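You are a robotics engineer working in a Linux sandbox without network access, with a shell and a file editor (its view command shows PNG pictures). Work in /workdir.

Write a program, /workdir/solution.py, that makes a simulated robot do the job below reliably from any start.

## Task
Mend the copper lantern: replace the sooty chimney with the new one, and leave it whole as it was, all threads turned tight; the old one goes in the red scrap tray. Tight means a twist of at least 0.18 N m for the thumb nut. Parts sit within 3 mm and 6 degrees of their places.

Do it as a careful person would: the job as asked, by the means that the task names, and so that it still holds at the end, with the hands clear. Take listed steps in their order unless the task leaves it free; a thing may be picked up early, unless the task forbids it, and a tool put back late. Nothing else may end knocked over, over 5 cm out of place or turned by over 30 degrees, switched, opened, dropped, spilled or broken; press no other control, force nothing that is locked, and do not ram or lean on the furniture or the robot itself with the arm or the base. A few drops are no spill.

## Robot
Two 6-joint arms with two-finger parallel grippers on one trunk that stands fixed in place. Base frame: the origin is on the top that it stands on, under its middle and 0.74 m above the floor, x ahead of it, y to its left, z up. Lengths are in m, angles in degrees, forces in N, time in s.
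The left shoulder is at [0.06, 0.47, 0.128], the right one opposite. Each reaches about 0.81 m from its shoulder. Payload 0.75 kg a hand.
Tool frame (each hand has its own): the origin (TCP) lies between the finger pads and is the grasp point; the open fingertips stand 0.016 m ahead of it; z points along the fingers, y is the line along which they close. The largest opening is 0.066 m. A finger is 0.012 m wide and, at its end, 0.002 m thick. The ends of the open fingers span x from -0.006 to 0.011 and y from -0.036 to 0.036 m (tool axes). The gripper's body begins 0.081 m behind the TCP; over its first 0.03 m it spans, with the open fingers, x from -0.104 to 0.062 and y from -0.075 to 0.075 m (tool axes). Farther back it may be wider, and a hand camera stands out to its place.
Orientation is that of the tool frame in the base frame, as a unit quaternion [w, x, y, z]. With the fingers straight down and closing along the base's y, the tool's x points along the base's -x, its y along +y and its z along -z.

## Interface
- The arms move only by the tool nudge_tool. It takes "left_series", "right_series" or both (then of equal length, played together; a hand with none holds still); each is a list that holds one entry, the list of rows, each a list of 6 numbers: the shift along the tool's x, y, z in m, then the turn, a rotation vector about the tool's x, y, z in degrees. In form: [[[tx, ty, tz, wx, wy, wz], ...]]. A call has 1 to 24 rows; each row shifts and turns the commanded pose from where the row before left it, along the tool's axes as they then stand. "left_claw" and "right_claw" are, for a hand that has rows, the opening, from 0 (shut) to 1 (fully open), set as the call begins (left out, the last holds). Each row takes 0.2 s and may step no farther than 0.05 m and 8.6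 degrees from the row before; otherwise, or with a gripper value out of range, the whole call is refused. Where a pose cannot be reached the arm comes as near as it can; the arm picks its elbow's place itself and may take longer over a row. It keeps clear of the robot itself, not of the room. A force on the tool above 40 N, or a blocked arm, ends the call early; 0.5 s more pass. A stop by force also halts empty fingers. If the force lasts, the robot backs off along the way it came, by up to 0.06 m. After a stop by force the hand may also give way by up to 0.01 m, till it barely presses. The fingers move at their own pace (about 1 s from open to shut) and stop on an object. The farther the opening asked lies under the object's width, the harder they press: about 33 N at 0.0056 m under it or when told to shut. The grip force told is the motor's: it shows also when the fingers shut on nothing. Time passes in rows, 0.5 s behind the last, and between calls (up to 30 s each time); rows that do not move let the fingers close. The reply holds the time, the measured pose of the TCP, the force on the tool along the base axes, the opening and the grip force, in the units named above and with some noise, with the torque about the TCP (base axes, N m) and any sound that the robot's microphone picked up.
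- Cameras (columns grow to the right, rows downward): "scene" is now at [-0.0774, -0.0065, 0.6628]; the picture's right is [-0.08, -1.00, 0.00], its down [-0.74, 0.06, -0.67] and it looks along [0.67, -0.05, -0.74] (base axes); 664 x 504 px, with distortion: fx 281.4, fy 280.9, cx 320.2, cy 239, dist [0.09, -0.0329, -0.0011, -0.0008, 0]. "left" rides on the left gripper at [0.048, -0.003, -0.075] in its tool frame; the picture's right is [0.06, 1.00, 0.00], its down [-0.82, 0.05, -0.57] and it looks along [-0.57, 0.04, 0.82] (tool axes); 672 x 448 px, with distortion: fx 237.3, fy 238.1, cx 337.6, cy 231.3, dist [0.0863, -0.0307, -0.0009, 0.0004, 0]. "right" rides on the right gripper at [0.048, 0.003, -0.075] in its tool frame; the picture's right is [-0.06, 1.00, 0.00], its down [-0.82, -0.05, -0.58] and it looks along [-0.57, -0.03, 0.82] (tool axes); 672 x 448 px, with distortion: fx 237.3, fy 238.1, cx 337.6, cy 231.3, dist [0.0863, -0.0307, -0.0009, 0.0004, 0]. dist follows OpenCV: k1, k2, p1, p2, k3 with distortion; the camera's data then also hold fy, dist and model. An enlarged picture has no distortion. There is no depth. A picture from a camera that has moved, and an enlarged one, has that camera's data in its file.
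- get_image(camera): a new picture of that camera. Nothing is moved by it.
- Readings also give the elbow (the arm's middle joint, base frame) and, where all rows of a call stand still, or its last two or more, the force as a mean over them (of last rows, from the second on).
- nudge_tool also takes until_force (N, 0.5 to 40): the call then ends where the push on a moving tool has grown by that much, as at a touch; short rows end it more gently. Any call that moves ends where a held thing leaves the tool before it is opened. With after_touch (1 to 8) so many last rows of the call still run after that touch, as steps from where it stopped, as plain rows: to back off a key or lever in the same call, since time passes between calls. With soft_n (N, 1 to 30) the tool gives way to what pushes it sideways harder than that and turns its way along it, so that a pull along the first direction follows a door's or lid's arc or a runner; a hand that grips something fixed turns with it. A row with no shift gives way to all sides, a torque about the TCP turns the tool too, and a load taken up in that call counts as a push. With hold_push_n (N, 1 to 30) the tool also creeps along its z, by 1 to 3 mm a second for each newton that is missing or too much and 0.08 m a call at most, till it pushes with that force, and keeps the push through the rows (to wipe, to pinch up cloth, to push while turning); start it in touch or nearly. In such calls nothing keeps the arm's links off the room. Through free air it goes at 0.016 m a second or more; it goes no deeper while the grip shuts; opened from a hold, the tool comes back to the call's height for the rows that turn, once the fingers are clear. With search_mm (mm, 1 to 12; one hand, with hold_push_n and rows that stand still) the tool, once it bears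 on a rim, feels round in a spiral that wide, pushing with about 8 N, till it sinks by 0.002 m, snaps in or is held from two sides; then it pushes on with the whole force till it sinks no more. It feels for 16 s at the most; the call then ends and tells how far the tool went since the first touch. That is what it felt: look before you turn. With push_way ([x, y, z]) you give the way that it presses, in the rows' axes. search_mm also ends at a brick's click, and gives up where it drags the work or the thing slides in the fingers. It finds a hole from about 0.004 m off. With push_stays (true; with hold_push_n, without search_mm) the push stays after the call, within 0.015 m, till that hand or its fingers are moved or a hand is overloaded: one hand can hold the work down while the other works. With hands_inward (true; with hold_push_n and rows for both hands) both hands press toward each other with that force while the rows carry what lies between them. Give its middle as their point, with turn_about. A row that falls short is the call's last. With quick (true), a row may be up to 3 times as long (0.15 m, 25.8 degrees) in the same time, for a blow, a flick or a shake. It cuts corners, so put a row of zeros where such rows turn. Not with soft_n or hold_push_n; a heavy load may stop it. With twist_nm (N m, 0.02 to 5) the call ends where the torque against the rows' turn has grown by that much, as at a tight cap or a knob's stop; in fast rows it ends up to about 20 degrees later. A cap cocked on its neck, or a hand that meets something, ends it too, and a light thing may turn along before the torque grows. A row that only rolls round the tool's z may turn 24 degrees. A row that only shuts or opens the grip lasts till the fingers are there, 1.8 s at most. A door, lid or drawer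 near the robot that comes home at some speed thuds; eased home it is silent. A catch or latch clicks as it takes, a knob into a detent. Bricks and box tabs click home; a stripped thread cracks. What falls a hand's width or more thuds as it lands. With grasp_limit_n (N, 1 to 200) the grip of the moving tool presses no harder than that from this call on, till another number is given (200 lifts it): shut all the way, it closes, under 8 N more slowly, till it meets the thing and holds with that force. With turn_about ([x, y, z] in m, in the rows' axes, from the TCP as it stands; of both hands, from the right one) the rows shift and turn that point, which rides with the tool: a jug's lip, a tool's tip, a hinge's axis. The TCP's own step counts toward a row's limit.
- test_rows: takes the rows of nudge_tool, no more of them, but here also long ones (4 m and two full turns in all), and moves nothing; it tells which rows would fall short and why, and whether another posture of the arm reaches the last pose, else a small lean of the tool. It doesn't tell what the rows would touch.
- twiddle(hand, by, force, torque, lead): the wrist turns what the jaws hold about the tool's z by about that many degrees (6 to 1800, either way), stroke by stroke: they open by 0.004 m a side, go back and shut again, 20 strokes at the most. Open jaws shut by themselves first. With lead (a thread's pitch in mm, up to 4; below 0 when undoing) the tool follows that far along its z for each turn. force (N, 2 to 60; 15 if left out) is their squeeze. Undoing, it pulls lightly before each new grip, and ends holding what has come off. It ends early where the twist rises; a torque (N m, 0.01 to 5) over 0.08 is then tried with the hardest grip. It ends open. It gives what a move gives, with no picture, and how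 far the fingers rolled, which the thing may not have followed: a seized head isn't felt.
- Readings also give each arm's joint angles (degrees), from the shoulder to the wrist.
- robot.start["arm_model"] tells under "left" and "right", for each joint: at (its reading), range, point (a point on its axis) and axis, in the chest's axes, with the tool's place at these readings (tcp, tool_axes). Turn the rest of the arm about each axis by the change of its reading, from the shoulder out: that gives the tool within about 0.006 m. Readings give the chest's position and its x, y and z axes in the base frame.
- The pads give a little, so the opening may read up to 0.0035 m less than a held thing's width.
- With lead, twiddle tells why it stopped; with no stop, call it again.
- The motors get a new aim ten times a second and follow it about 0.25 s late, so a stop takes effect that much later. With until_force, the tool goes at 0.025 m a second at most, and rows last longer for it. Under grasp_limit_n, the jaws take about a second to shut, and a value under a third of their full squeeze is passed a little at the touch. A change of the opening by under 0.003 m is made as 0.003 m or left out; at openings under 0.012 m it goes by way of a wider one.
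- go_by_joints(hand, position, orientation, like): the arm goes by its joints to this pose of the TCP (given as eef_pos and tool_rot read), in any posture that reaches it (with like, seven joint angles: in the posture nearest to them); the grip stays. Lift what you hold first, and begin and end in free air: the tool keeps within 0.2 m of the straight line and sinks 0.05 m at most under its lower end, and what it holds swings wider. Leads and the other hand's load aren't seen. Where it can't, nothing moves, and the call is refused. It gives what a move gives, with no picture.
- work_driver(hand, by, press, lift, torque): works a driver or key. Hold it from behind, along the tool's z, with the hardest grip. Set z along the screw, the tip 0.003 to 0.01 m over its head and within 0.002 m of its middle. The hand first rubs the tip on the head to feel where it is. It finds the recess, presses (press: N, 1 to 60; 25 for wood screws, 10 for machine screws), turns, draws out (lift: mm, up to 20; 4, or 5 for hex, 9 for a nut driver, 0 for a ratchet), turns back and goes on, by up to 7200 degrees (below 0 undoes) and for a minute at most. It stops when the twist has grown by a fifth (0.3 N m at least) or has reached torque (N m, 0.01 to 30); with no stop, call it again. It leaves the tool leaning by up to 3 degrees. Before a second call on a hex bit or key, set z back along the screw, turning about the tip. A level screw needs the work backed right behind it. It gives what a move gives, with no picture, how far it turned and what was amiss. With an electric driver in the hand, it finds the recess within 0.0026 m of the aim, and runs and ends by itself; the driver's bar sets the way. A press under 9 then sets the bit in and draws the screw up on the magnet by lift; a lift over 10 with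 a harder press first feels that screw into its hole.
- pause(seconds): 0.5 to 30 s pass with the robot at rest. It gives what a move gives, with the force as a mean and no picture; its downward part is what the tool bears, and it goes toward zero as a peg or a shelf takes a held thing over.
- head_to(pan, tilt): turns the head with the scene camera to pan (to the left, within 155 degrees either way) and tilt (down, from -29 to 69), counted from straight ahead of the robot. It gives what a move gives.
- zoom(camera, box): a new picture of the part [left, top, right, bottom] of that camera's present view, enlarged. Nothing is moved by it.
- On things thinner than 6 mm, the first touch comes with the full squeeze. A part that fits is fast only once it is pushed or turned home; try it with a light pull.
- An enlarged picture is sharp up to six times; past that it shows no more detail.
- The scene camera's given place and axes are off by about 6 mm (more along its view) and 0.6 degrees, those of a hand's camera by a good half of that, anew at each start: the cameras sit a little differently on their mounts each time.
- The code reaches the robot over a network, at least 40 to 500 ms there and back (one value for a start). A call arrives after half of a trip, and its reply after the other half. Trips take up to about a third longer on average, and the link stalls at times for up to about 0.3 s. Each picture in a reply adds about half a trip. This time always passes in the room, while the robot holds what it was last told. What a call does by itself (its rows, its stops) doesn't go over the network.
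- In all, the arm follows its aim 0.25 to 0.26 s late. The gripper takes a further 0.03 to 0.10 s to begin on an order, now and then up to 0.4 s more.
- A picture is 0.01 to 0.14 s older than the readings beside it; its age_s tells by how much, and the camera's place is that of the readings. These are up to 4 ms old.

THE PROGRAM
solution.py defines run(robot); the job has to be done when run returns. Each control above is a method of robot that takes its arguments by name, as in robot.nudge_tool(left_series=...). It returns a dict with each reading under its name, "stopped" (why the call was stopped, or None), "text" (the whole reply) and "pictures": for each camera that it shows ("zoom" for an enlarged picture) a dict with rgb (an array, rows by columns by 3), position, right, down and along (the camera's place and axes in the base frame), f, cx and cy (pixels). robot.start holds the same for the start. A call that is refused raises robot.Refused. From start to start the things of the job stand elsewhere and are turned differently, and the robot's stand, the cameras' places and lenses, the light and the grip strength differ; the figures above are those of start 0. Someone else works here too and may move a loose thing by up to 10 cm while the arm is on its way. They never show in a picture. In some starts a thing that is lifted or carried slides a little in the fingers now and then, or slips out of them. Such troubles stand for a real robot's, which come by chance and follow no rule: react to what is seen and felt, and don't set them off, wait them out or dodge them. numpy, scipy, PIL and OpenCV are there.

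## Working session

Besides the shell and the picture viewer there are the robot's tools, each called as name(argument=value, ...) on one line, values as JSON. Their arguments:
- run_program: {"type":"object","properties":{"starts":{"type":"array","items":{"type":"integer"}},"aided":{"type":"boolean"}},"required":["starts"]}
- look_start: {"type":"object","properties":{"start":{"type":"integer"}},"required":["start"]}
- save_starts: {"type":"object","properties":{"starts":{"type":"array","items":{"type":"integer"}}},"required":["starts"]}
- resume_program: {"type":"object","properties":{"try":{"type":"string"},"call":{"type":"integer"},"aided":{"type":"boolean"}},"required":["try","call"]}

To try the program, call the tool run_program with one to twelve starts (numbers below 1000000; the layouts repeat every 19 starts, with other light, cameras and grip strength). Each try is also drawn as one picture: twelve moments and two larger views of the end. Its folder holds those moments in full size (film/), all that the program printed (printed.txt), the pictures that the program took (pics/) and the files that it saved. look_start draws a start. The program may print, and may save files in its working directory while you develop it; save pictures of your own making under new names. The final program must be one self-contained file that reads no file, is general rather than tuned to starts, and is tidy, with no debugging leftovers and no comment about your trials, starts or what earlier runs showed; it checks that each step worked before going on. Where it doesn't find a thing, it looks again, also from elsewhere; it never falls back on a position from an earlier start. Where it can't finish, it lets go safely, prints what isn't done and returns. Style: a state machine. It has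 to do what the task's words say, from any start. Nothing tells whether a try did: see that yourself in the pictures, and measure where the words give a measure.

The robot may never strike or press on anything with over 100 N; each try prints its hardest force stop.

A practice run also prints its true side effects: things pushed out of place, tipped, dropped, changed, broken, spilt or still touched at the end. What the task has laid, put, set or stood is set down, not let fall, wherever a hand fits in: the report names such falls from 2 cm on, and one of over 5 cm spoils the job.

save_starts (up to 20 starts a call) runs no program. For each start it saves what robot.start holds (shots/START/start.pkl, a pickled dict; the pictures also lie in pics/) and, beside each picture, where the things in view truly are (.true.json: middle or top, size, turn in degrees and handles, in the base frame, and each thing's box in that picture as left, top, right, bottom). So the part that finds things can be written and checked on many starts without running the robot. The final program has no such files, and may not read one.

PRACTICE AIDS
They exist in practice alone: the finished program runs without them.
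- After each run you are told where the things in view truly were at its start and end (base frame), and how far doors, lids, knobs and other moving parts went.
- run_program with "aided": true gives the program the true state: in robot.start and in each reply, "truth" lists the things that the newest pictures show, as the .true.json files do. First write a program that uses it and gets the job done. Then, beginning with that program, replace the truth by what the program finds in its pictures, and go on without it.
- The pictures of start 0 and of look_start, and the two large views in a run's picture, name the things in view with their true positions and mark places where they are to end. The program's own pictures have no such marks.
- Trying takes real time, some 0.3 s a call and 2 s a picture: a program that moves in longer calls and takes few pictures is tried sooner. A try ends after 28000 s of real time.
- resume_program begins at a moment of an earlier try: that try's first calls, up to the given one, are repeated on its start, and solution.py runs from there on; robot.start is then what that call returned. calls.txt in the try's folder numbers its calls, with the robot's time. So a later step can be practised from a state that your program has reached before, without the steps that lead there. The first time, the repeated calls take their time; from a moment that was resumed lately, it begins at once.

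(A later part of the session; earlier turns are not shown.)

```bash
cd /workdir; cat src/g_job.py
```

```text
from f_hand import *
# ----------------------------------------------------------------------------
# The job
# ----------------------------------------------------------------------------

MOST_STEPS, MOST_TRIES = 160, 5
OUTLOOKS = [(0, 0, 0), (0.17, -0.12, 0), (0.17, 0.12, 0), (-0.17, 0, 0)]


class State(Enum):
    PREPARE = auto()
    SURVEY = auto()
    UNLOAD = auto()
    DECIDE = auto()
    STAND_UP = auto()
    DRAW_NEAR = auto()
    TAKE_OFF = auto()
    SET_ASIDE = auto()
    SCRAP = auto()
    PUT_ON = auto()
    SEAT_YOKE = auto()
    RUN_DOWN = auto()
    TIGHTEN = auto()
    PUT_BACK = auto()
    CHECK = auto()
    RECOVER = auto()
    GIVE_UP = auto()
    END = auto()


class Job:
    """The state machine. Each state is a method that gives the next state; most go back to DECIDE."""

    def __init__(self, robot):
        self.robot, self.world = robot, World()
        self.head = Camera(robot, "scene")
        self.hand, other = (Hand(robot, name, self.world) for name in ("right", "left"))
        self.hand.other, other.other = other, self.hand
        self.ready, self.yoke_gauged = False, True
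        self.home = None
        self.tightened, self.awkward = [], []
        self.troubles = Counter()

    def run(self, state=State.PREPARE):
        steps = 0
        while state is not State.END:
            steps += 1
            try:
                state = getattr(self, state.name.lower())() if steps < MOST_STEPS else self.give_up()
            except (Trouble, self.robot.Refused) as trouble:
                print(f"{state.name}: {trouble}")
                self.troubles[str(trouble)] += 1
                hopeless = self.troubles[str(trouble)] >= MOST_TRIES or sum(self.troubles.values()) >= 5 * MOST_TRIES
                state = State.GIVE_UP if hopeless else State.RECOVER

    # States

    def prepare(self):
        """Takes both arms out of the head's view, finds the board and readies the arm that is nearer to it."""
        hands = self.hand, self.hand.other
        for hand in hands:
            self.park(hand)
        boards = (find_board(self.turn_head(pan)) for pan in (0, -35, 35))
        self.world.board = next((board for board in boards if board is not None), None)
        if self.world.board is None:
            raise Trouble("the work board is not in sight")
        self.hand = min(hands, key=lambda hand: norm(hand.chain.shoulder - self.world.board[:3, 3]))
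        self.hand.jump(self.hand.joints)
        self.hand.calibrate()
        self.ready = True
        return State.SURVEY

    def survey(self):
        """Finds all loose things anew: with the head, and what that misses with the hand's camera from several sides."""
        world, hand, foot = self.world, self.hand, self.world.foot
        self.park(hand)
        sought = [part for part in world.parts if (part.base is None or part.doubted) and part is not hand.held]
        missed = [part.name for part in sought if part.entry and (part.doubted or not part.known)]
        strays = [part for part in sought if part.name in missed]
        for part in sought:
            part.put(None)
        search = Search(world, self.head)
        seen = [part for part in sought if search.find(part)]
        if foot.known and not hand.held:
            self.inspect(seen)
            for part in strays:
                self.seek_in_lantern(part)
        self.confirm([part for part in seen if part.base is None and (part in strays or part.fallen)])
        for place in OUTLOOKS:
            if not all(part.known for part in sought):
                self.overlook(apply(world.board, place), 0.33, 0.13)
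                search = hand.search()
                self.confirm([part for part in sought if not part.known and search.find(part) and part.entry])
        for part in sought:
            if not part.known and part is not world.old:
                raise Trouble(f"the {part.name} is nowhere to be seen")
        return State.UNLOAD if hand.held else State.DECIDE

    def unload(self):
        self.set_aside()
        return State.SURVEY

    def decide(self):
        world, held = self.world, self.hand.held
        self.glance()
        part, in_the_way = self.next_part()
        slack = self.next_slack()
        if held and (in_the_way or held not in (part, world.old)):
            return State.SET_ASIDE
        if held:
            return State.PUT_ON if held is part else State.SCRAP
        if self.next_fallen():
            return State.STAND_UP
        if world.yoke.base is world.foot and not (self.yoke_gauged or world.yoke.askew):
            return State.SEAT_YOKE
        if (part or slack) and not self.handy(world.foot.pose, 32 * MM):
            return State.DRAW_NEAR
        if in_the_way:
            return State.TAKE_OFF
        if world.old.base is world.foot or (world.old.known and not world.scrapped and part is not world.new):
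            return State.SCRAP
        if self.next_high():
            return State.RUN_DOWN
        if part:
            return State.PUT_ON
        if slack:
            return State.TIGHTEN
        return State.PUT_BACK if self.away() else State.CHECK

    def stand_up(self):
        """Turns a fallen part toward upright and lets it settle; one that lies upside down takes several rounds."""
        part = self.next_fallen()
        self.confirm([part])
        if not part.known:
            raise Trouble(f"the {part.name} is not where it seemed to lie")
        if not part.fallen:
            return State.DECIDE
        self.hand.gather(part)
        self.empty_hand()
        return State.SURVEY

    def draw_near(self):
        """Slides the lantern to a nearby free place within good reach, out of the way to the farthest thing."""
        world, hand = self.world, self.hand
        start, obstacles = world.foot.pose, hand.obstacles(world.foot)
        far = unit(max(((p.pose[:3, 3] - hand.chain.shoulder) * FLAT for p in (world.new, world.tray)), key=norm))

        def turn(shift):
            """How far the lantern may swing round as it trails the rod by which it is pulled."""
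            return abs(wrap(bearing(shift) - bearing(start[:3, 0]), np.pi)) * (1 - np.exp(-norm(shift) / (ROD_X * MM)))

        def cost(shift):
            off_line = abs(np.cross(far, start[:3, 3] + shift - hand.chain.shoulder)[2])
            return norm(shift) + 0.3 * turn(shift) ** 2 + 2 * max(0.0, 25 * MM - off_line)

        def room(place):
            joints = hand.chain.inverse(hand.at_rod(place) @ pose([0, 0, -15 * MM]))
            if joints is None:
                return 0.0
            return clearance(hand.body(joints, world.foot.opening) + [(FOOT, shifted(place, 20 * MM * UP))], obstacles)

        def free(shift):
            return (turn(shift) < 24 * DEG and self.handy(shifted(start, shift), 46 * MM) and world.inset(start[:3, 3] + shift) > 85 * MM
                    and all(room(shifted(start, share * shift)) > (4 + 9 * share) * MM for share in (1, 0.75, 0.5, 0.25)))

        shift = next(filter(free, sorted(grid(0.3, 0.3, 5 * MM), key=cost)), None)
        if shift is None:
            raise Trouble("the lantern cannot be brought within reach")
        if self.home is None:
            self.home = start
        hand.pull(shifted(start, shift))
        return State.SURVEY

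    def take_off(self):
        part = self.next_part()[1][-1]
        if part.shape is NUT:
            self.tightened.clear()
            self.hand.unscrew(part)
        return self.set_aside(part)

    def set_aside(self, part=None):
        part = part or self.hand.held
        if not self.move(part, self.spots(part)):
            self.empty_hand()
            raise Trouble(f"there is no good way to set the {part.name} aside")
        return State.DECIDE

    def scrap(self):
        return self.deliver(self.world.old, self.tray_spots(), self.world.tray)

    def put_on(self):
        part = self.next_part()[0]
        if part is self.world.yoke:
            self.yoke_gauged = False
        return self.deliver(part, [part.seat], self.world.foot)

    def seat_yoke(self):
        """Makes sure that the yoke lies on the cowl, and does not hang on the ledge of a rod."""
        hand, yoke = self.hand, self.world.yoke
        self.gauge_yoke()
        for _ in range(4):
            if not hand.seated(yoke) and hand.above_seat(yoke) < 2 * LEDGE:
                hand.shake_down(yoke)
                self.gauge_yoke()
        self.yoke_gauged = True
        return State.DECIDE

    def run_down(self):
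        self.hand.run_down(self.next_high())
        return State.DECIDE

    def tighten(self):
        nut = self.next_slack()
        if self.hand.tighten(nut) < TIGHT:
            raise Trouble("a thumb nut does not come tight")
        self.tightened.append(nut)
        return State.DECIDE

    def put_back(self):
        self.hand.push(self.home)
        return State.SURVEY

    def check(self):
        """Looks the finished work over."""
        self.survey()
        if not self.world.old.known:
            raise Trouble("the sooty chimney is nowhere to be seen")
        if self.undone():
            return State.DECIDE
        self.park(self.hand)
        print("The lantern is mended.")
        return State.END

    def recover(self):
        """Gets clear and looks around; a part that is still held is then set down and taken anew."""
        self.hand.back_off()
        return State.SURVEY if self.ready else State.PREPARE

    def give_up(self):
        hand = self.hand
        for step in (hand.back_off, lambda: hand.held and self.set_aside(), self.empty_hand, lambda: self.park(hand)):
            try:
                step()
            except (Trouble, self.robot.Refused) as trouble:
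                print(f"GIVE_UP: {trouble}")
        print("Not done: " + ("; ".join(self.undone()) or "the last check") + ".")
        return State.END

    # How far the work is

    def next_part(self):
        """The lowest part that is not in its place, and the parts that have to come off the lantern for it."""
        world = self.world
        stack = [world.new, world.globe, world.cowl, world.yoke]
        for k, part in enumerate(stack + world.nuts):
            if not self.hand.seated(part):
                over = (stack + world.nuts)[k:] if part in stack else [part]
                return part, [p for p in over if p.base is world.foot]
        return None, []

    def next_fallen(self):
        world = self.world
        return next((p for p in world.parts if p.known and p.fallen and not (p is world.old and world.scrapped)), None)

    def next_high(self):
        """A nut that sits on its rod and has yet to be run down."""
        high = [nut for nut in self.world.nuts if self.hand.seated(nut) and self.hand.above_seat(nut) > 2.2 * MM]
        return high[0] if high and not self.tightened else None

    def next_slack(self):
        """The nut to tighten next: the higher one, the other, and the first once more, as the yoke settles."""
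        slack = [nut for nut in self.world.nuts if nut not in self.tightened[-1:]]
        return max(slack, key=lambda nut: self.hand.seated(nut) and nut.local[2, 3]) if len(self.tightened) < 3 else None

    def away(self):
        foot = self.world.foot
        return self.home is not None and not (foot.known and norm(gap(foot.pose, self.home)[:2]) < 25 * MM)

    def undone(self):
        world = self.world
        left = [f"the {p.name} is not in its place" for p in [world.new] + world.parts[4:] if not self.hand.seated(p)]
        left += ["the thumb nuts are not tightened"] * (self.next_slack() is not None)
        left += ["the sooty chimney is not in the tray"] * (not world.scrapped)
        return left + ["the lantern is not back where it stood"] * self.away()

    # Looking around

    def park(self, hand):
        hand.travel(pose(hand.chain.shoulder * FLAT + [0.22, 0, 0.36], fingers_down(0)))

    def turn_head(self, pan):
        self.robot.head_to(pan=pan, tilt=55)
        self.head.lens = View(self.robot.get_image(camera="scene")["pictures"]["scene"])
        return self.head.lens

    def overlook(self, place, height, short=0.0):
        """Takes the hand to that height over a place, or that far short of it."""
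        hand = self.hand
        way = (place - hand.chain.shoulder) * FLAT
        reach = np.clip(norm(way) - short, 0.15, np.sqrt(0.565 ** 2 - (height + 0.08) ** 2))
        hand.travel(pose(place + height * UP + unit(way) * reach - way, fingers_down(bearing(way))))

    def inspect(self, seen):
        """Looks at the lantern from above, and corrects the head's camera and the places it saw by what that shows."""
        hand, foot = self.hand, self.world.foot
        before = foot.pose
        self.overlook(before[:3, 3], 0.235)
        hand.look(foot, 30 * MM)
        hand.look(foot)
        error = (foot.pose - before)[:3, 3]
        self.head.error = self.head.error + error
        self.world.board = shifted(self.world.board, error)
        for part in seen:
            if part is not foot:
                part.put(shifted(part.pose, error))

    def confirm(self, parts):
        """Looks from close by at how these loose parts lie, and forgets any that only seemed to be lying there."""
        for part in [] if self.hand.held else parts:
            for short in (0.09, 0.0):
                self.overlook(part.points.mean(0) * FLAT, 0.245, short)
                if self.hand.search().find(part) or not part.fallen:
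                    break
            else:
                part.put(None)

    def seek_in_lantern(self, part):
        """Notes a part as being on the lantern if the hand's camera shows it in its seat or askew on top of that."""
        hand, foot = self.hand, self.world.foot
        if any(np.allclose(other.seat, part.seat) and other.shape is part.shape for other in self.world.group(foot)):
            return
        elsewhere = part.local
        guesses = [shifted(part.seat, height * UP) for height in (0, part.entry / 2, part.entry)]
        guesses += [part.seat @ upright([0, 0, 0], turn * DEG) for turn in range(10, 180, 10) if not part.round]
        view = hand.picture(np.vstack([apply(foot.pose @ guess, part.shape.points) for guess in guesses]), 20 * MM)
        fits = []
        for guess in guesses:
            part.put(guess, foot)
            fits.append(hand.fit_part(view, part, part.pose, [4 * MM] * 3 + [3 * DEG] * 3, 12 * MM))
        T, share = max(fits, key=lambda fit: fit[1])
        if share > 0.72:
            part.put(inv(foot.pose) @ T, foot)
        else:
            part.put(elsewhere)

    def gauge_yoke(self):
        """Measures with the head, which sees them from the side, how high and how level the yoke sits on the rods."""
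        world, foot, yoke = self.world, self.world.foot, self.world.yoke
        self.park(self.hand)
        view = self.head.picture(foot.points, 15 * MM)
        motion, share = view.fit([(FOOT, foot.pose), (COWL, world.cowl.pose)], world.shapes(without=[foot, world.cowl]),
                                 yoke.pose, [8 * MM] * 3 + [1 * DEG, 1 * DEG, 2 * DEG], 12 * MM)
        lantern, fits = motion @ foot.pose, []
        for height, slope in ((0, 0), (5, 0), (16, 0), (0, 5), (0, -5), (10, 7), (10, -7)):
            guess = lantern @ yoke.seat @ pose(height * MM * UP, rot([0, slope * DEG, 0]))
            shift, found = view.fit([(YOKE, guess)], [(FOOT, lantern)], guess,
                                    [0.5 * MM, 0.3 * MM, 3 * MM, 1 * DEG, 3 * DEG, 0.3 * DEG], 3 * MM, 1)
            fits.append((found, inv(lantern) @ shift @ guess))
        found, local = max(fits, key=lambda fit: fit[0])
        if min(share, found) < SEEN:
            yoke.doubted = share > SEEN
            raise Trouble("the yoke is not to be seen on the rods")
        yoke.put(local, foot)
        if self.hand.seated(yoke):
            yoke.put(yoke.seat, foot)

    def glance(self):
        """Checks with the head that the loose things which it can see stand where they were."""
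        hand = self.hand
        search = Search(self.world, self.head, hand.body(hand.joints, hand.width))
        for part in self.world.parts:
            if part.base is None and part.known and search.misses(part):
                search.find(part)

    # Moving parts

    def handy(self, place, spare):
        """Whether the hand reaches both nuts from straight above, with that much to spare, of a lantern at place."""
        return all(self.hand.chain.spare_reach(place @ nut.seat @ nut.grasp(0, 0)) > spare for nut in self.world.nuts)

    def spots(self, part):
        """Free places on the board within easy reach, the best first."""
        world = self.world
        taken = ground_plan(self.hand.obstacles(part))
        places = apply(world.board, grid(*BOARD_SIZE - 2 * (part.shape.radius * (not part.round) * 0.7 + 40 * MM), 15 * MM))
        room = taken.query(places[:, :2])[0] - np.linalg.norm(part.shape.points[:, :2], axis=1).max()
        reach = np.linalg.norm((places - self.hand.chain.shoulder) * FLAT, axis=1)
        off_lantern = np.linalg.norm((places - world.foot.pose[:3, 3]) * FLAT, axis=1) if world.foot.known else np.inf
        off_mast = np.linalg.norm(places * FLAT, axis=1)
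        way = np.linalg.norm((places - part.pose[:3, 3]) * FLAT, axis=1)
        cost = (abs(reach - 0.37) + 0.5 * way + 6 * np.maximum(0.06 - room, 0) + 4 * np.maximum(reach - 0.48, 0)
                + 3 * np.maximum(0.17 - off_lantern, 0) + 3 * np.maximum(0.2 - off_mast, 0) + np.maximum(0.08 - world.inset(places), 0))
        chosen = []
        for k in np.argsort(cost):
            if room[k] > 20 * MM and all(norm(places[k] - other) > 35 * MM for other in chosen + self.awkward):
                chosen.append(places[k])
        return [upright(place, self.hand.outward(pose(place))) for place in chosen[:12]]

    def tray_spots(self):
        """Places on the tray's floor, those that the board supports and that are nearest first."""
        tray = self.world.tray.pose

        def cost(place):
            place = apply(tray, place)
            return norm(place - self.hand.chain.shoulder) + 3 * max(0.0, 20 * MM - self.world.inset(place))

        return [pose(place + TRAY_FLOOR * UP) for place in sorted(grid(46 * MM, 20 * MM, 22 * MM), key=cost)[:4]]

    def move(self, part, goals, base=None):
        """Picks a part up, or sets it down if it is held, for one of these poses on base, the earlier the better.

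        Gives False if no grip suits both ends of its way.
        """
        hand, world = self.hand, self.world
        leans = np.radians(range(0, 11 if world.foot in (base, part.base) else 76, 5))
        if part.fallen:
            return False
        if hand.held:
            leans = [lean for lean in [np.arctan2(-part.local[0, 2], -part.local[2, 2])] if abs(lean) < leans[-1] + 8 * DEG]
        least, plan = np.inf, None
        for lean in leans:
            cost = 3 * lean + (lean > 2 * DEG)
            if cost < least:
                here, yaw = (0.0, None) if hand.held else hand.stance(part, part.pose, lean, part.lift if part.base else 0)
                for rank, goal in enumerate(goals):
                    if cost + here + 0.3 * rank < least:
                        there, turn = hand.stance(part, base.pose @ goal if base else goal, lean, part.lift if base else 0)
                        if cost + here + 0.3 * rank + there < least:
                            least, plan = cost + here + 0.3 * rank + there, (yaw, lean, goal, turn)
        if plan:
            yaw, lean, goal, turn = plan
            if hand.held:
                hand.place(goal, turn, base)
                hand.look(part, 10 * MM)
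            else:
                hand.pick(part, yaw, lean)
        return plan is not None

    def empty_hand(self):
        if self.hand.held:
            self.hand.unload(self.spots(self.hand.held))

    def deliver(self, part, goals, base):
        """Takes a part on toward a pose on base, by way of the board if one grip won't do."""
        if self.move(part, goals, base):
            return State.DECIDE
        if part.base is None:
            self.awkward.append(part.pose[:3, 3])
        return self.set_aside(part)


def run(robot):
    Job(robot).run()
```

```bash
cd /workdir; sed -n 1,340p src/f_hand.py
```

```text
from e_world import *
# ----------------------------------------------------------------------------
# A hand: it looks, finds its way, picks, places and turns nuts
# ----------------------------------------------------------------------------

PITCH, THREAD, LEDGE = 1 * MM, 6 * MM, 5 * MM
STROKE = 300 * DEG
SNUG, TIGHT, FULL_TWIST = 0.06, 0.19, 0.235
WRIST_STIFFNESS = 0.18 / DEG
LEVERS = np.array([0.5, 0.5, 0.35, 0.2, 0.2, 0.08])


class Route:
    """The way of a hand, opened to that width, to a target. What it holds is carried low, over bare board."""

    def __init__(self, hand, target, width):
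        self.hand, self.width, self.obstacles = hand, width, hand.obstacles(hand.held)
        self.ends = [hand.joints, hand.joints_for(target, near=False)]
        self.end_rooms = [self.room(joints) for joints in self.ends]
        if self.end_rooms[1] < 2 * MM:
            raise Trouble("there is no room for the hand")

    def room(self, joints):
        body, held = self.hand.body(joints, self.width), self.hand.held
        return clearance(body + ([(held.shape, body[0][1] @ held.local)] if held else []), self.obstacles)

    def spare(self, joints, wanted):
        """The room in a posture beyond what is wanted; less will do near an end that has less."""
        least = (room - 1.5 * MM + 6 * wanted * norm(LEVERS * (joints - end)) for room, end in zip(self.end_rooms, self.ends))
        return self.room(joints) - min(wanted, *least)

    def clear(self, a, b, wanted):
        length, middle = norm(LEVERS * (b - a)), (a + b) / 2
        spare = self.spare(middle, wanted)
        safe = max(spare, 3 * MM)
        if spare < 0 or 2 * safe > length:
            return spare >= 0
        return self.clear(a, middle - (b - a) * safe / length, wanted) and self.clear(middle + (b - a) * safe / length, b, wanted)

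    def stops(self):
        """Postures above and around both ends and the middle of the way."""
        chain = self.hand.chain
        for share, radii in ((0, (0.05, 0.10, 0.16)), (1, (0.05, 0.10, 0.16)), (0.5, (0.13,))):
            tool = between(*map(chain.forward, self.ends), share)
            side = np.cross(unit((tool[:3, 3] - chain.shoulder) * FLAT), UP)
            around = [0 * side] + [rot(UP * k * np.pi / 4) @ side * radius for radius in radii for k in range(8)]
            for place in (tool[:3, 3] + shift + up * UP for up in (0.008, 0.05, 0.11, 0.18, 0.25) for shift in around):
                tries = (chain.inverse(pose(place, rot(side * lean * DEG) @ tool[:3, :3])) for lean in (0, 12, 25))
                yield from [joints for joints in tries if joints is not None][:1]

    def costs(self, stops):
        """The cost of going straight from each of these postures to each other one."""
        hand = self.hand
        costs = 0.12 + np.linalg.norm(LEVERS * (stops - stops[:, None]), axis=2)
        if hand.held:
            places = np.array([(hand.chain.forward(joints) @ hand.held.local)[:3, 3] for joints in stops])
            on_way = np.linspace(places[:, None], places[None], 17)[1::2]
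            radius = np.linalg.norm(hand.held.shape.points[:, :2], axis=1).mean() + 25 * MM
            beside = ground_plan(self.obstacles).query(on_way[..., :2], eps=0.2, distance_upper_bound=radius)[0]
            hazard = (on_way[..., 2] / (30 * MM) + 10 * np.clip((radius - beside) / (20 * MM), 0, 1)
                      + 7 * np.clip(1 - hand.world.inset(on_way) / (60 * MM), 0, 1.5))
            costs += hazard.mean(0) * np.linalg.norm(places - places[:, None], axis=2)
        return costs

    def search(self, wanted):
        """The cheapest way found that keeps that much room, or None. A leg is only tested once a way needs it."""
        if not self.hand.held and self.clear(*self.ends, wanted):
            return self.ends[1:]
        stops = np.array(self.ends + [joints for joints in self.stops() if self.spare(joints, wanted) > 0])
        costs, clear = self.costs(stops), lru_cache(None)(lambda a, b: self.clear(stops[a], stops[b], wanted))
        for blocked in range(1200):
            onward = dijkstra(costs, indices=1, return_predecessors=True)[1]
            way = [0, onward[0]]
            while way[-1] > 1:
                way.append(onward[way[-1]])
            if way[-1] < 0:
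                break
            a, b = next((leg for leg in zip(way, way[1:]) if not clear(*leg)), (0, 0))
            if a == b:
                return list(stops[way[1:]])
            costs[a, b] = costs[b, a] = np.inf
            costs[[a, b]] += 0.02 * (min(a, b) > 1) + 0.0005 * blocked
        return None

    def postures(self):
        for wanted in (22 * MM, 13 * MM, 7 * MM):
            way = self.search(wanted)
            if way:
                return way
        raise Trouble("there is no clear way")


class Hand(Arm):
    known = True

    def __init__(self, robot, name, world):
        super().__init__(robot, name)
        self.world, self.held, self.other = world, None, None
        self.camera = Camera(robot, name)
        self.given = self.mount = inv(self.read) @ self.camera.lens.pose
        self.free_twists = []

    @property
    def pose(self):
        return self.tool

    # Looking

    def fingers(self, tool, width, shapes=FINGERS):
        return [(shapes[side], tool @ pose([0, side * width / 2, 0])) for side in (-1, 1)]

    @property
    def lens(self):
        self.camera.lens.pose = self.tool @ self.mount
        return self.camera.lens

    def picture(self, points, margin):
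        view = self.camera.picture(points, margin, self.lens)
        self.given, view.pose = inv(self.read) @ view.pose, self.tool @ self.mount
        return view

    def search(self):
        return Search(self.world, self, self.fingers(self.tool, self.width) + [(MAST, np.eye(4))])

    def calibrate(self):
        """Finds where the camera sits on the hand from the fingertips in its picture, against another background if need be."""
        fits = []
        for turn in (0, 60, -120):
            self.roll(turn * DEG)
            edges = self.fingers(self.tool, self.width, FINGER_EDGES)
            view = self.picture(np.vstack([apply(T, shape.points) for shape, T in edges]), 10 * MM)
            view.pose = self.tool @ self.given
            for guess in (pose(view.pose[:3, 2] * depth * MM) for depth in (0, -3, 3, -6, 6, -9, 9)):
                motion, share = view.fit([(shape, guess @ T) for shape, T in edges], [], guess @ self.tool,
                                         [4 * MM] * 3 + [0.3 * DEG] * 3, search=12 * MM)
                fits.append((share, inv(motion @ guess @ self.tool) @ view.pose))
            share, self.mount = max(fits, key=lambda fit: fit[0])
            if share > 0.95:
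                return
        if share < 0.8:
            raise Trouble("the hand's camera does not show the fingertips")

    def look(self, part, search=4 * MM):
        """Measures a part, the lantern if it stands in that, and what the hand holds."""
        world = self.world
        base = part.base or part
        group = world.group(base)
        view = self.picture(np.vstack([p.points for p in group + [self.held] if p]), search + 4 * MM)
        if self.held:
            self.fit_held(view)
        if world.cowl in group:
            group = [p for p in group if p.shape is not CHIMNEY]
        rods_hidden = self.held is world.yoke and part is world.foot
        if part.fallen:
            T, share = self.fit_part(view, part, pose(part.points.mean(0)), [search, search, 2 * MM] + [4 * DEG] * 3, search)
            part.put(T)
        else:
            share = self.fit_group(view, group, search, may_turn=not rods_hidden)
            if share > SEEN and not rods_hidden:
                share = self.fit_group(view, [p for p in group if p is base or not (p.play or p is part)], 2 * MM)
        if part is not base and share > SEEN:
            T, share = self.fit_part(view, part, part.pose, [2 * MM] * 3 + [0.5 * DEG, (0.5 if part.round else 3) * DEG, 3 * DEG], 6 * MM)
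            part.put(inv(base.pose) @ T, base)
        if share < SEEN:
            part.doubted = True
            raise Trouble(f"the {part.name} is not where it was")
        if self.seated(part):
            part.put(part.nearest_seat(), base)
            base.put(shifted(base.pose, (T - part.pose)[:3, 3] * FLAT))

    def fit_group(self, view, group, search, may_turn=True):
        """Fits parts as one body, trying several turns. Gives the share of their edges that were found."""
        others = self.world.shapes(without=group) + self.fingers(self.tool, self.width)
        tilt_by = (0.7 * DEG + search * 1.5) * (1 if group[0] is self.world.foot else 0.3)
        spread = [search, search, 1.5 * MM + search / 6, tilt_by, tilt_by, (1 * DEG + search * 4) * may_turn]
        if group[0] is self.world.tray:
            spread[2:5] = 0, 0, 0
        frame = pose(np.mean([apply(p.pose, p.shape.middle) for p in group], 0))
        turns = (-3, 0, 3) if may_turn and search > 6 * MM and not group[0].round else (0,)
        fits = []
        for turn in (0, 10, 20) if group[0].shape is NUT else turns:
            guess = frame @ upright([0, 0, 0], turn * DEG) @ inv(frame)
            motion, share = view.fit([(p.shape, guess @ p.pose) for p in group], others, frame, spread, search)
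            fits.append((motion @ guess, share))
        motion, share = max(fits, key=lambda fit: fit[1])
        if share > SEEN:
            self.adopt(group[0], motion)
            view.pose = self.tool @ self.mount
        return share

    def adopt(self, part, motion):
        """As the part stands level at a known height, the rest of its fitted motion is the hand's error."""
        seen = inv(self.tool) @ motion @ part.pose
        self.correct(seen[:3, 3], gap(motion @ part.pose, levelled(part.pose, motion))[2:5])
        part.put(levelled(part.pose, self.tool @ seen @ inv(part.pose)))

    def fit_part(self, view, part, frame, spread, search):
        """Fits one part alone, a nut from several turns and the yoke from several tilts. Gives its pose and share."""
        others = self.world.shapes(without=[part]) + self.fingers(self.tool, self.width)
        fits = []
        for turn in (0, -10, 10) if part.shape in (NUT, YOKE) else (0,):
            guess = part.pose @ pose(axes=rot(turn * DEG * np.eye(3)[2 if part.round else 1]))
            motion, share = view.fit([(part.shape, guess)], others, frame, spread, search)
            fits.append((motion @ guess, share - 0.03 * (turn != 0)))
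        return max(fits, key=lambda fit: fit[1])

    def fit_held(self, view):
        part = self.held
        spread = [2 * MM, 0.5 * MM, 2 * MM, 1 * DEG, 3 * DEG, (5 if part.shape is NUT else 1) * DEG]
        T, share = self.fit_part(view, part, self.tool @ PINCH, spread, 6 * MM)
        if share > SEEN:
            part.put(inv(self.tool) @ T, self)

    # Finding its way

    def outward(self, place):
        return bearing(place[:3, 3] - self.chain.shoulder)

    def body(self, joints, width):
        tool, points, axes = self.chain.links(joints)
        along = unit(points[4] - points[2])
        forearm = pose(points[2], np.array([np.cross(axes[4], along), axes[4], along]).T)
        return [(PALM, tool), (FOREARM, forearm)] + self.fingers(tool, width)

    def obstacles(self, part):
        """All that is in the way of the hand while it handles that part."""
        things = self.world.shapes(self.world.group(part) if part else ())
        robot = [(MAST, np.eye(4)), (ARM_BASE, pose(self.chain.shoulder * FLAT))]
        return things + robot + self.other.body(self.other.joints, self.other.width)

    def travel(self, target, opening=None):
        """Goes to a pose by a way that keeps clear of everything known."""
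        self.move_on()
        for joints in Route(self, target, max(self.width, opening or 0)).postures():
            self.sweep(joints, opening=opening)

    def stance(self, part, place, lean, lift):
        """The cost and the yaw of the best way to grip, with that lean, a part that is at place.

        The camera faces outward if it can, but toward the lantern to put a nut on, so that it sees the rod.
        """
        obstacles, floor = self.obstacles(part), self.world.level(place[:3, 3]) - 6 * MM
        options = []
        for yaw in np.arange(0, 360, 10 if part.round else 180) * DEG:
            tool = place @ part.grasp(yaw, lean)
            tools = [shifted(tool, 6 * MM * UP), shifted(tool, (lift + 14 * MM) * UP), self.hover(part, tool)]
            spare = min(self.chain.spare_reach(T) for T in tools)
            turn = abs(wrap(bearing(np.cross(tool[:3, 1], UP)) - self.outward(place)))
            if (12 if self.held else 18) * MM < spare < 0.35 and turn < 155 * DEG:
                if part.shape is NUT and self.held and lift:
                    turn = abs(wrap(bearing(-tool[:3, 0]) - bearing((self.world.foot.pose - place)[:3, 3]))) + 0.3 * turn
                options.append((0.2 * turn + 0.04 / spare, yaw, tools))
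        best = (np.inf, 0.0)
        for cost, yaw, tools in sorted(options, key=lambda option: option[0]):
            if cost > best[0]:
                break
            room = FAR
            for joints in (self.chain.inverse(T) for T in tools):
                if room > 4 * MM:
                    room = 0 if joints is None else min(room, clearance(self.body(joints, part.opening), obstacles, floor))
            if room > 4 * MM:
                best = min(best, (cost + max(0.0, 0.03 / room - 1.5), yaw))
        return best

    def can_stoop(self, tool, part):
        """Whether the hand has the reach and the room to handle a part low down in that pose."""
        obstacles, floor = self.obstacles(part), self.world.level(tool[:3, 3])
        for T in (tool, self.hover(part, tool), shifted(tool, 25 * MM * UP)):
            joints = self.chain.inverse(T)
            if joints is None or min(*(joints - self.chain.low), *(self.chain.high - joints), abs(joints[4]) / 4) < 4 * DEG:
                return False
            body = self.body(joints, part.opening)
            if clearance(body[:2], obstacles, floor) < 8 * MM or clearance(body[2:], obstacles, floor) < 1 * MM:
                return False
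        return True

    def hover(self, part, tool, above=15 * MM):
        """The pose behind a grasp in which the fingertips stand that far above the part."""
        return tool @ pose([0, 0, -max(min(part.shape.top - part.grip, 1.7 * part.width), 8 * MM) - 2 * MM - above])

    # Picking and placing

    def creep(self, target, step=2.5 * MM, firm=3.5 * MM, led=False):
        """Inches up or down the vertical through the target, or as the rods lead. False if something bears."""
        way = np.sign(target[2, 3] - self.tool[2, 3])
        ahead = 0.0
        for _ in range(60):
            before, height = self.joints, self.tool[2, 3]
            left = way * (target[2, 3] - height)
            if left < 0.8 * MM:
                return True
            asked = ahead + min(step if ahead == 0 else step / 2, left)
            self.inch(pose([*(self.tool if led else target)[:2, 3], height + way * asked], target))
            gone = way * (self.tool[2, 3] - height)
            ahead = asked - max(gone, 0)
            if ahead > firm or (way < 0 and ahead > 1.5 * MM and self.force[2] > 9):
                break
            if abs(gone) > 0.5 * asked:
                self.learn(before)
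                ahead = 0.0
        return False

    def touch_down(self, rest):
        """Sinks until something bears, and once more in case the joints only stuck. True if that is about at the pose rest."""
        low = shifted(rest, -14 * MM * UP)
        self.creep(shifted(rest, 6 * MM * UP), firm=8 * MM)
        return not (self.creep(low) or self.creep(low)) and self.tool[2, 3] < rest[2, 3] + 12 * MM

    def wiggle(self, reach=3 * MM):
        """Rocks the wrist so that the fingertips sweep to and fro, in one level direction after another, and twist."""
        rates = self.chain.jacobian(self.joints, PINCH[:3, 3])[[0, 1, 5], 3:]
        moves = [reach * (np.sin(k * np.pi / 4) * rot(UP * (k // 8) * 75 * DEG)[:, 0] + 7 * np.sin(k * np.pi * 5 / 24) * UP)
                 for k in range(1, 49)]
        self.send([self.aim + np.r_[0, 0, 0, np.linalg.solve(rates, move)] for move in moves])

    def shut(self, part, squeeze):
        self.relax(4, opening=0, grasp_limit_n=squeeze)
        if not self.feels(part):
            part.doubted = part.base is None
            raise Trouble(f"the fingers missed the {part.name}")

    def feels(self, part):
        return abs(self.width + 0.5 * MM - part.width) < 3 * MM

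    def above_seat(self, part, side=1):
        """How far the highest side of a part (with side -1, its lowest) is above its seat."""
        miss = inv(self.world.foot.pose @ part.seat) @ part.pose
        return miss[2, 3] + side * (np.sin(tilt(miss)) * part.width / 2 if part.round else abs(miss[2, 0]) * ROD_X * MM)

    def seated(self, part):
        """Whether a part is in its place in the lantern, a nut anywhere on its thread."""
        limit = {YOKE: LEDGE / 2, NUT: THREAD + 3.3 * MM}.get(part.shape, 3.3 * MM)
        return part.base is self.world.foot and not part.askew and self.above_seat(part) < limit

    def seize(self, part, grasp):
        """Closes in on a part by sight and grips it; grasp() is the pose for that."""
        self.travel(self.hover(part, grasp()), part.opening)
        self.look(part, 20 * MM)
        self.settle(self.hover(part, grasp(), 3 * MM), 1.2 * MM, 2 * MM, 4)
        self.look(part)
```

```bash
cd /workdir; sed -n 340,662p src/f_hand.py
```

```text
        self.look(part)
        self.settle(grasp() @ pose([0, 0, -2 * MM]), 1.5 * MM, 3 * MM, 2)
        self.settle(grasp(), 0.8 * MM, 1 * MM, 5)
        self.shut(part, part.squeeze)

    def at_rod(self, place):
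        """The pose for gripping the nearer rod of a lantern at place, low down so that a pull does not tip it."""
        off = wrap(self.outward(place) - bearing(place[:3, 0]), np.pi)
        rod = upright(place[:3, 3], self.outward(place) - off) @ pose([-ROD_X * MM, 0, 0])
        return rod @ self.world.foot.grasp(np.clip(off, -35 * DEG, 35 * DEG), 75 * DEG)

    def pull(self, goal):
        """Draws the lantern, which is too heavy to lift, over the board to goal."""
        foot = self.world.foot
        step = inv(foot.pose) @ goal
        self.seize(foot, lambda: self.at_rod(foot.pose))
        self.slide(step)
        self.release(foot)

    def push(self, goal):
        """Pushes the lantern over the board to goal, with both open fingertips against its foot."""
        foot = self.world.foot
        way = gap(np.eye(4), inv(foot.pose) @ goal)
        step = upright(way[:3], np.clip(way[5], -10 * DEG, 10 * DEG))
        touch = upright([0, 0, 0], bearing(step[:3, 3])) @ pose([-58 * MM, 0, 26 * MM], fingers_down(0, 58 * DEG)) @ inv(PINCH)
        back = -unit(step[:3, 3])
        self.travel(foot.pose @ shifted(touch, 30 * MM * back + 15 * MM * UP), WIDEST)
        self.look(foot, 25 * MM)
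        self.settle(foot.pose @ shifted(touch, 6 * MM * back), 2 * MM, 2 * MM, 4)
        self.glide(foot.pose @ touch)
        self.slide(step)
        self.glide(shifted(self.tool, 30 * MM * foot.pose[:3, :3] @ back + 15 * MM * UP))

    def slide(self, step):
        """Takes the lantern along by step, a motion in its own frame. What the load does to the joints is not kept."""
        foot = self.world.foot
        sag, play = self.sag.copy(), self.play.copy()
        start, target = self.tool, foot.pose @ step @ inv(foot.pose) @ self.tool
        for share in (0.1, 0.2, 0.35, 0.55, 0.8, 1, 1):
            if norm(gap(self.tool, target)[:2]) > 5 * MM:
                self.glide(between(start, target, share), 5 * MM)
        self.sag, self.play = sag, play
        foot.put(levelled(foot.pose, self.tool @ inv(start)))
        self.relax()

    def pick(self, part, yaw, lean):
        first = bearing(part.pose[:3, 1])
        self.pick_up(part, lambda: part.pose @ part.grasp(yaw + (first - bearing(part.pose[:3, 1])) * part.round, lean))

    def gather(self, part):
        """Picks up a fallen part across its axis, with the fingers coming from its top as nearly as they can."""
        axis = part.pose[:3, 2]

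        def grasp(axes):
            point = apply(part.pose, part.grip * UP)
            point[2] = max(point[2] - 3 * MM, self.world.level(point) + 6.5 * MM)
            return pose(point, rot(np.cross(axis, part.pose[:3, 2])) @ axes) @ inv(PINCH)

        def cost(axes):
            off_axis, lean = np.arccos(np.clip(-axes[:, 2] @ np.array([axis, UP]).T, -1, 1))
            turn = abs(wrap(bearing(np.cross(axes[:, 1], UP)) - self.outward(part.pose)))
            return part.off_end(off_axis) + 2 * max(0.0, lean - 36 * DEG) + 2 * abs(axes[2, 1]) + 0.05 * turn

        ways = [part.pose[:3, :3] @ fingers_down(yaw * DEG, lean * DEG)
                for yaw in range(90, 450, 10 if part.round else 180) for lean in range(-180, 180, 5)]
        way = next((axes for axes in sorted(ways, key=cost) if axes[2, 2] < -0.4 and self.can_stoop(grasp(axes), part)), None)
        if way is None:
            raise Trouble(f"the hand cannot get at the fallen {part.name}")
        self.pick_up(part, lambda: grasp(way))

    def pick_up(self, part, grasp):
        self.seize(part, grasp)
        in_lantern = part.base is self.world.foot
        part.put(inv(self.tool) @ part.pose, self)
        self.held = part
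        if in_lantern:
            self.draw_off()
        else:
            self.settle(shifted(self.tool, 10 * MM * UP), 3 * MM, 2.5 * MM, 4)

    def draw_off(self):
        """Lifts the held part clear of the lantern; if it is stuck, lets go of it where it was."""
        part, foot = self.held, self.world.foot
        start, local, height = self.tool, inv(foot.pose) @ part.pose, self.above_seat(part, -1)
        free = shifted(start, (max(part.entry - height, 0) + 3 * MM) * UP)
        if not self.creep(free, 3.5 * MM, 7 * MM, led=part.shape is YOKE) and part.shape is YOKE:
            self.wiggle()
            self.creep(free, 3.5 * MM, 7 * MM, led=True)
        self.look(foot, 6 * MM)
        if self.above_seat(part, 0) < min(height + part.entry, 2 * part.entry - 4 * MM) / 2 + 1 * MM:
            self.creep(start, led=True)
            self.let_go(local, foot)
            raise Trouble(f"the {part.name} does not come off")
        self.settle(shifted(start, (max(part.lift - height, 0) + 10 * MM) * UP), 3 * MM, 2.5 * MM, 4)

    def place(self, goal, yaw, base=None):
        """Sets the held part down at goal, a pose on base, with the hand turned by yaw in the goal's frame."""
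        part, foot = self.held, self.world.foot

        def tool(height):
            grasp = inv(part.local)
            spin = yaw - bearing(np.cross(grasp[:3, 1], UP))
            spin -= 0 if part.round else wrap(spin, np.pi)
            return shifted((base.pose if base else np.eye(4)) @ goal @ upright([0, 0, 0], spin) @ grasp, height * UP)

        if base is foot:
            (self.thread if part.shape is YOKE else self.insert)(tool)
            self.let_go(upright((inv(foot.pose) @ part.pose)[:3, 3] * FLAT + goal[2, 3] * UP + THREAD * (part.shape is NUT) * UP), foot)
            return
        self.travel(tool((part.lift if base else 0) + 14 * MM))
        if base and self.lens.shows(base.points).mean() > 0.75:
            self.look(base, 25 * MM)
        else:
            self.fit_held(self.picture(part.points, 10 * MM))
        if base:
            self.settle(tool(part.lift + 8 * MM), 4 * MM, 7 * MM, 2)
            self.glide(tool(12 * MM))
        if not self.touch_down(tool(0)):
            raise Trouble(f"the {part.name} does not touch down where it should")
        floor = (base.pose @ goal if base else goal)[2, 3]
        self.let_go(upright([*part.pose[:2, 3], floor], bearing(part.pose[:3, 0])), None)

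    def insert(self, tool):
        """Lowers the held part into its seat, feeling around if it meets the rim; tool(height) is the pose for that."""
        part, foot = self.held, self.world.foot
        rest = THREAD * (part.shape is NUT)
        self.travel(tool(part.lift + 14 * MM))
        self.look(foot, 15 * MM)
        if part.lift > part.entry:
            self.settle(tool(part.lift + 5 * MM), 1.2 * MM, 3 * MM, 4)
            self.settle(tool(part.entry + 10 * MM), 2 * MM, 4 * MM, 2)
        for misses in range(14):
            radius = np.sqrt(max(misses - 0.5, 0)) * 1.2 * MM
            aside = foot.pose[:3, :3] @ (rot(UP * 2.4 * misses)[:, 0] * [radius, 0.55 * radius, 0])
            self.enter(lambda height: shifted(tool(height), aside))
            self.creep(shifted(tool(rest - 4 * MM), aside))
            self.look(foot)
            if self.above_seat(part) < rest + 0.45 * (part.entry - rest):
                return
            self.creep(shifted(self.tool, 3 * MM * UP), 3.5 * MM, 7 * MM)
        raise Trouble(f"the {part.name} does not go into its place")

    def enter(self, tool):
        """Lines the held part up by sight just above the rim of its seat, and lowers it a little past that."""
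        entry = self.held.entry
        self.settle(tool(entry + 4 * MM), 0.8 * MM, 1.5 * MM, 4)
        self.look(self.world.foot)
        self.settle(tool(entry + 2.5 * MM), 0.35 * MM, 1 * MM, 5)
        self.creep(tool(entry - 2 * MM), 1.5 * MM)

    def thread(self, tool):
        """Wiggles the held yoke onto the rods and past the ledge where their threads end.

        As it hides the rods, it is first held crosswise to see how they stand to the cowl, which then stands in for them.
        """
        yoke, foot = self.held, self.world.foot
        above = tool(yoke.lift + 14 * MM)
        self.travel(above @ upright([0, 0, 0], np.copysign(90 * DEG, -self.joints_for(above, near=False)[5])))
        self.look(self.world.cowl, 15 * MM)
        self.sweep(self.joints_for(tool(yoke.lift + 12 * MM)))
        self.look(foot, 10 * MM)
        self.enter(tool)
        for reach in (3 * MM, 5 * MM):
            self.wiggle(reach)
            self.lower(tool(yoke.entry - 5 * MM))
            self.look(foot)
            if self.above_seat(yoke) < yoke.entry - 1.5 * MM:
                break
        else:
            self.draw_off()
            raise Trouble("the yoke does not go onto the rods")
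        for height in (LEDGE - 3 * MM, -2 * MM):
            self.lower(tool(height))
            self.wiggle()

    def lower(self, target):
        if target[2, 3] < self.tool[2, 3]:
            self.creep(target, led=True)

    def shake_down(self, yoke):
        """Grips the yoke toward its higher end and wiggles that past the ledge."""
        foot = self.world.foot
        spot = pose(apply(yoke.local, [np.clip(yoke.local[2, 0] / (3 * DEG), -1, 1) * 28 * MM, 0, 0]))
        yaw = np.pi * (abs(wrap(bearing(foot.pose[:3, 0]) - self.outward(foot.pose))) > 90 * DEG)
        self.seize(yoke, lambda: foot.pose @ spot @ yoke.grasp(yaw, 0))
        self.lower(shifted(self.tool, -3 * MM * UP))
        self.wiggle()
        self.relax()
        self.release(yoke)

    def let_go(self, local, base):
        """Notes where the held part now stands and releases it."""
        part, self.held = self.held, None
        part.put(local, base)
        self.relax()
        self.release(part)

    def release(self, part):
        self.relax(opening=part.opening)
        self.glide(self.hover(part, self.tool))

    def back_off(self):
        """Gets clear after a mishap, keeping hold of a part that is still between the fingers."""
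        self.jump(self.joints - USUAL_SAG)
        if self.held and not self.feels(self.held):
            self.held.put(None)
            self.held = None
        if not self.held:
            self.relax(opening=max(self.width + 10 * MM * (self.squeeze > 3), 30 * MM))
        rise = min(0.25 - self.tool[2, 3], 40 * MM + (self.held.lift if self.held else 0))
        for way in (UP if self.held else -self.tool[:3, 2], unit(UP - unit(self.tool[:3, 3] - self.chain.shoulder))):
            target = shifted(self.tool, rise * way)
            if rise > 0 and self.chain.inverse(target) is not None:
                self.glide(target, 8 * MM)
                break

    def unload(self, spots):
        """Lowers the held part onto one of these spots, nearly upright or else as it will rest on the way there, and lets go."""
        part, options = self.held, []
        for rank, spot in enumerate(spots):
            for turn in np.radians([0, 50, -50, 100, -100, 150, -150]):
                for lean in np.radians(range(-60, 76, 3)):
                    axes = fingers_down(self.outward(spot) + turn, lean) @ part.local[:3, :3]
                    tool = shifted(part.shape.resting(axes), spot[:3, 3]) @ inv(part.local)
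                    unrest = min(abs(part.off_end(tilt(axes)) - slope) + slope / 2 for slope in (0, *part.slopes))
                    options.append((unrest + 0.06 * abs(turn) + 0.015 * rank, tool))
        for _, tool in sorted(options, key=lambda option: option[0]):
            if self.can_stoop(tool, part):
                self.travel(shifted(tool, 20 * MM * UP))
                self.touch_down(tool)
                self.let_go(None, None)
                return
        raise Trouble(f"there is no room to set the {part.name} down")

    # Turning nuts

    def at_nut(self, nut, turn=0.0, firm=False):
        """The pose for gripping a nut on its rod: on the wrist's axis for long strokes, mid-pad for firm ones."""
        tool = pose(nut.pose[:3, 3] + nut.grip * UP, fingers_down(self.outward(nut.pose) + turn)) @ inv(PINCH)
        return tool if firm else tool @ pose([PINCH[0, 3], 0, -1 * MM])

    def visit(self, nut):
        self.travel(self.hover(nut, self.at_nut(nut)), nut.opening)
        self.look(nut, 15 * MM)
        self.settle(self.hover(nut, self.at_nut(nut), 0), 1.5 * MM, 2 * MM, 3)
        self.look(nut)

    def grip_nut(self, nut, turn, squeeze, firm=False):
        """Rolls the open fingers round the nut to that turn, centres them on it by sight and shuts them."""
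        self.roll(self.joints_for(self.at_nut(nut, turn))[5] - self.joints[5])
        T, share = self.fit_part(self.picture(nut.points, 12 * MM), nut, nut.pose, [3 * MM] * 3 + [0, 0, 5 * DEG], 7 * MM)
        if share < SEEN:
            raise Trouble("the thumb nut is not between the fingers")
        foot = self.world.foot
        foot.put(shifted(foot.pose, (T - nut.pose)[:3, 3] * FLAT))
        self.settle(self.at_nut(nut, turn, firm), 0.8 * MM, 1.2 * MM, 4)
        self.shut(nut, squeeze)

    def turn_nut(self, nut, angle, firm=False):
        """Turns the gripped nut clockwise by angle. Gives the twist against that, with the wrist's friction."""
        if firm:
            start, count = self.chain.forward(self.aim) @ PINCH, int(np.ceil(abs(angle) / (7 * DEG)))
            self.send([self.chain.inverse(start @ upright([0, 0, 0], angle * (k + 1) / count) @ inv(PINCH)) for k in range(count)])
        else:
            self.roll(angle)
        height = min(self.above_seat(nut) - PITCH * angle / (2 * np.pi), THREAD)
        nut.put(nut.seat @ upright(height * UP, bearing(nut.local[:3, 0]) - angle), nut.base)
        return np.sign(angle) * (self.torque[2] + WRIST_STIFFNESS * (self.aim[5] - self.joints[5])) / 2

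    def unscrew(self, nut):
        """Turns a nut up to the end of its thread."""
        self.visit(nut)
        height = self.above_seat(nut)
        if height < 2 * MM:
            height = 0.0
            self.grip_nut(nut, -30 * DEG, 60, firm=True)
            self.turn_nut(nut, -60 * DEG, firm=True)
            self.relax(opening=nut.opening)
        for _ in range(max(2, int(np.ceil((THREAD + 0.6 * PITCH - height) / PITCH * 2 * np.pi / STROKE)))):
            self.grip_nut(nut, -STROKE / 2, 12)
            self.turn_nut(nut, -STROKE)
            self.relax(opening=nut.opening)
        self.leave(nut)

    def run_down(self, nut):
        """Turns a nut down with a light grip. It stops short of the yoke, which would rock under a single nut."""
        self.visit(nut)
        height = self.above_seat(nut)
        way = THREAD if height > THREAD - 1.3 * MM else height - 0.8 * MM
        for _ in range(round(way / PITCH * 2 * np.pi / STROKE)):
            self.grip_nut(nut, STROKE / 2, 12)
            self.inch(shifted(self.tool, -0.7 * MM * UP))
            self.turn_nut(nut, STROKE / 2 - 6 * DEG)
            self.free_twists.append(self.turn_nut(nut, 6 * DEG))
            self.turn_nut(nut, STROKE / 2)
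            self.relax(opening=nut.opening)
        self.leave(nut)
        if self.above_seat(nut) > THREAD - 1.3 * MM:
            raise Trouble("a thumb nut does not take on its thread")

    def tighten(self, nut):
        """Turns a nut on with a firm grip until it takes the full twist or slips in the fingers. Gives the twist reached."""
        self.visit(nut)
        for _ in range(24):
            self.grip_nut(nut, 30 * DEG, 60, firm=True)
            twists, turned, done = [SNUG], 0, False
            while turned < 60 and not done:
                step = 8 if max(twists[-2:]) < SNUG else 3
                twists.append(self.turn_nut(nut, step * DEG, firm=True) - np.median(self.free_twists))
                turned += step
                slips = max(twists) > 0.8 * TIGHT and twists[-1] < 0.6 * max(twists)
                done = slips or np.mean(twists[-2:]) > FULL_TWIST
            self.relax()
            self.relax(opening=nut.opening)
            if done:
                break
        self.leave(nut)
        return max(twists)

    def leave(self, nut):
        self.glide(self.hover(nut, self.tool))
        self.roll(self.joints_for(self.at_nut(nut))[5] - self.joints[5])
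        self.look(nut, 8 * MM)
```

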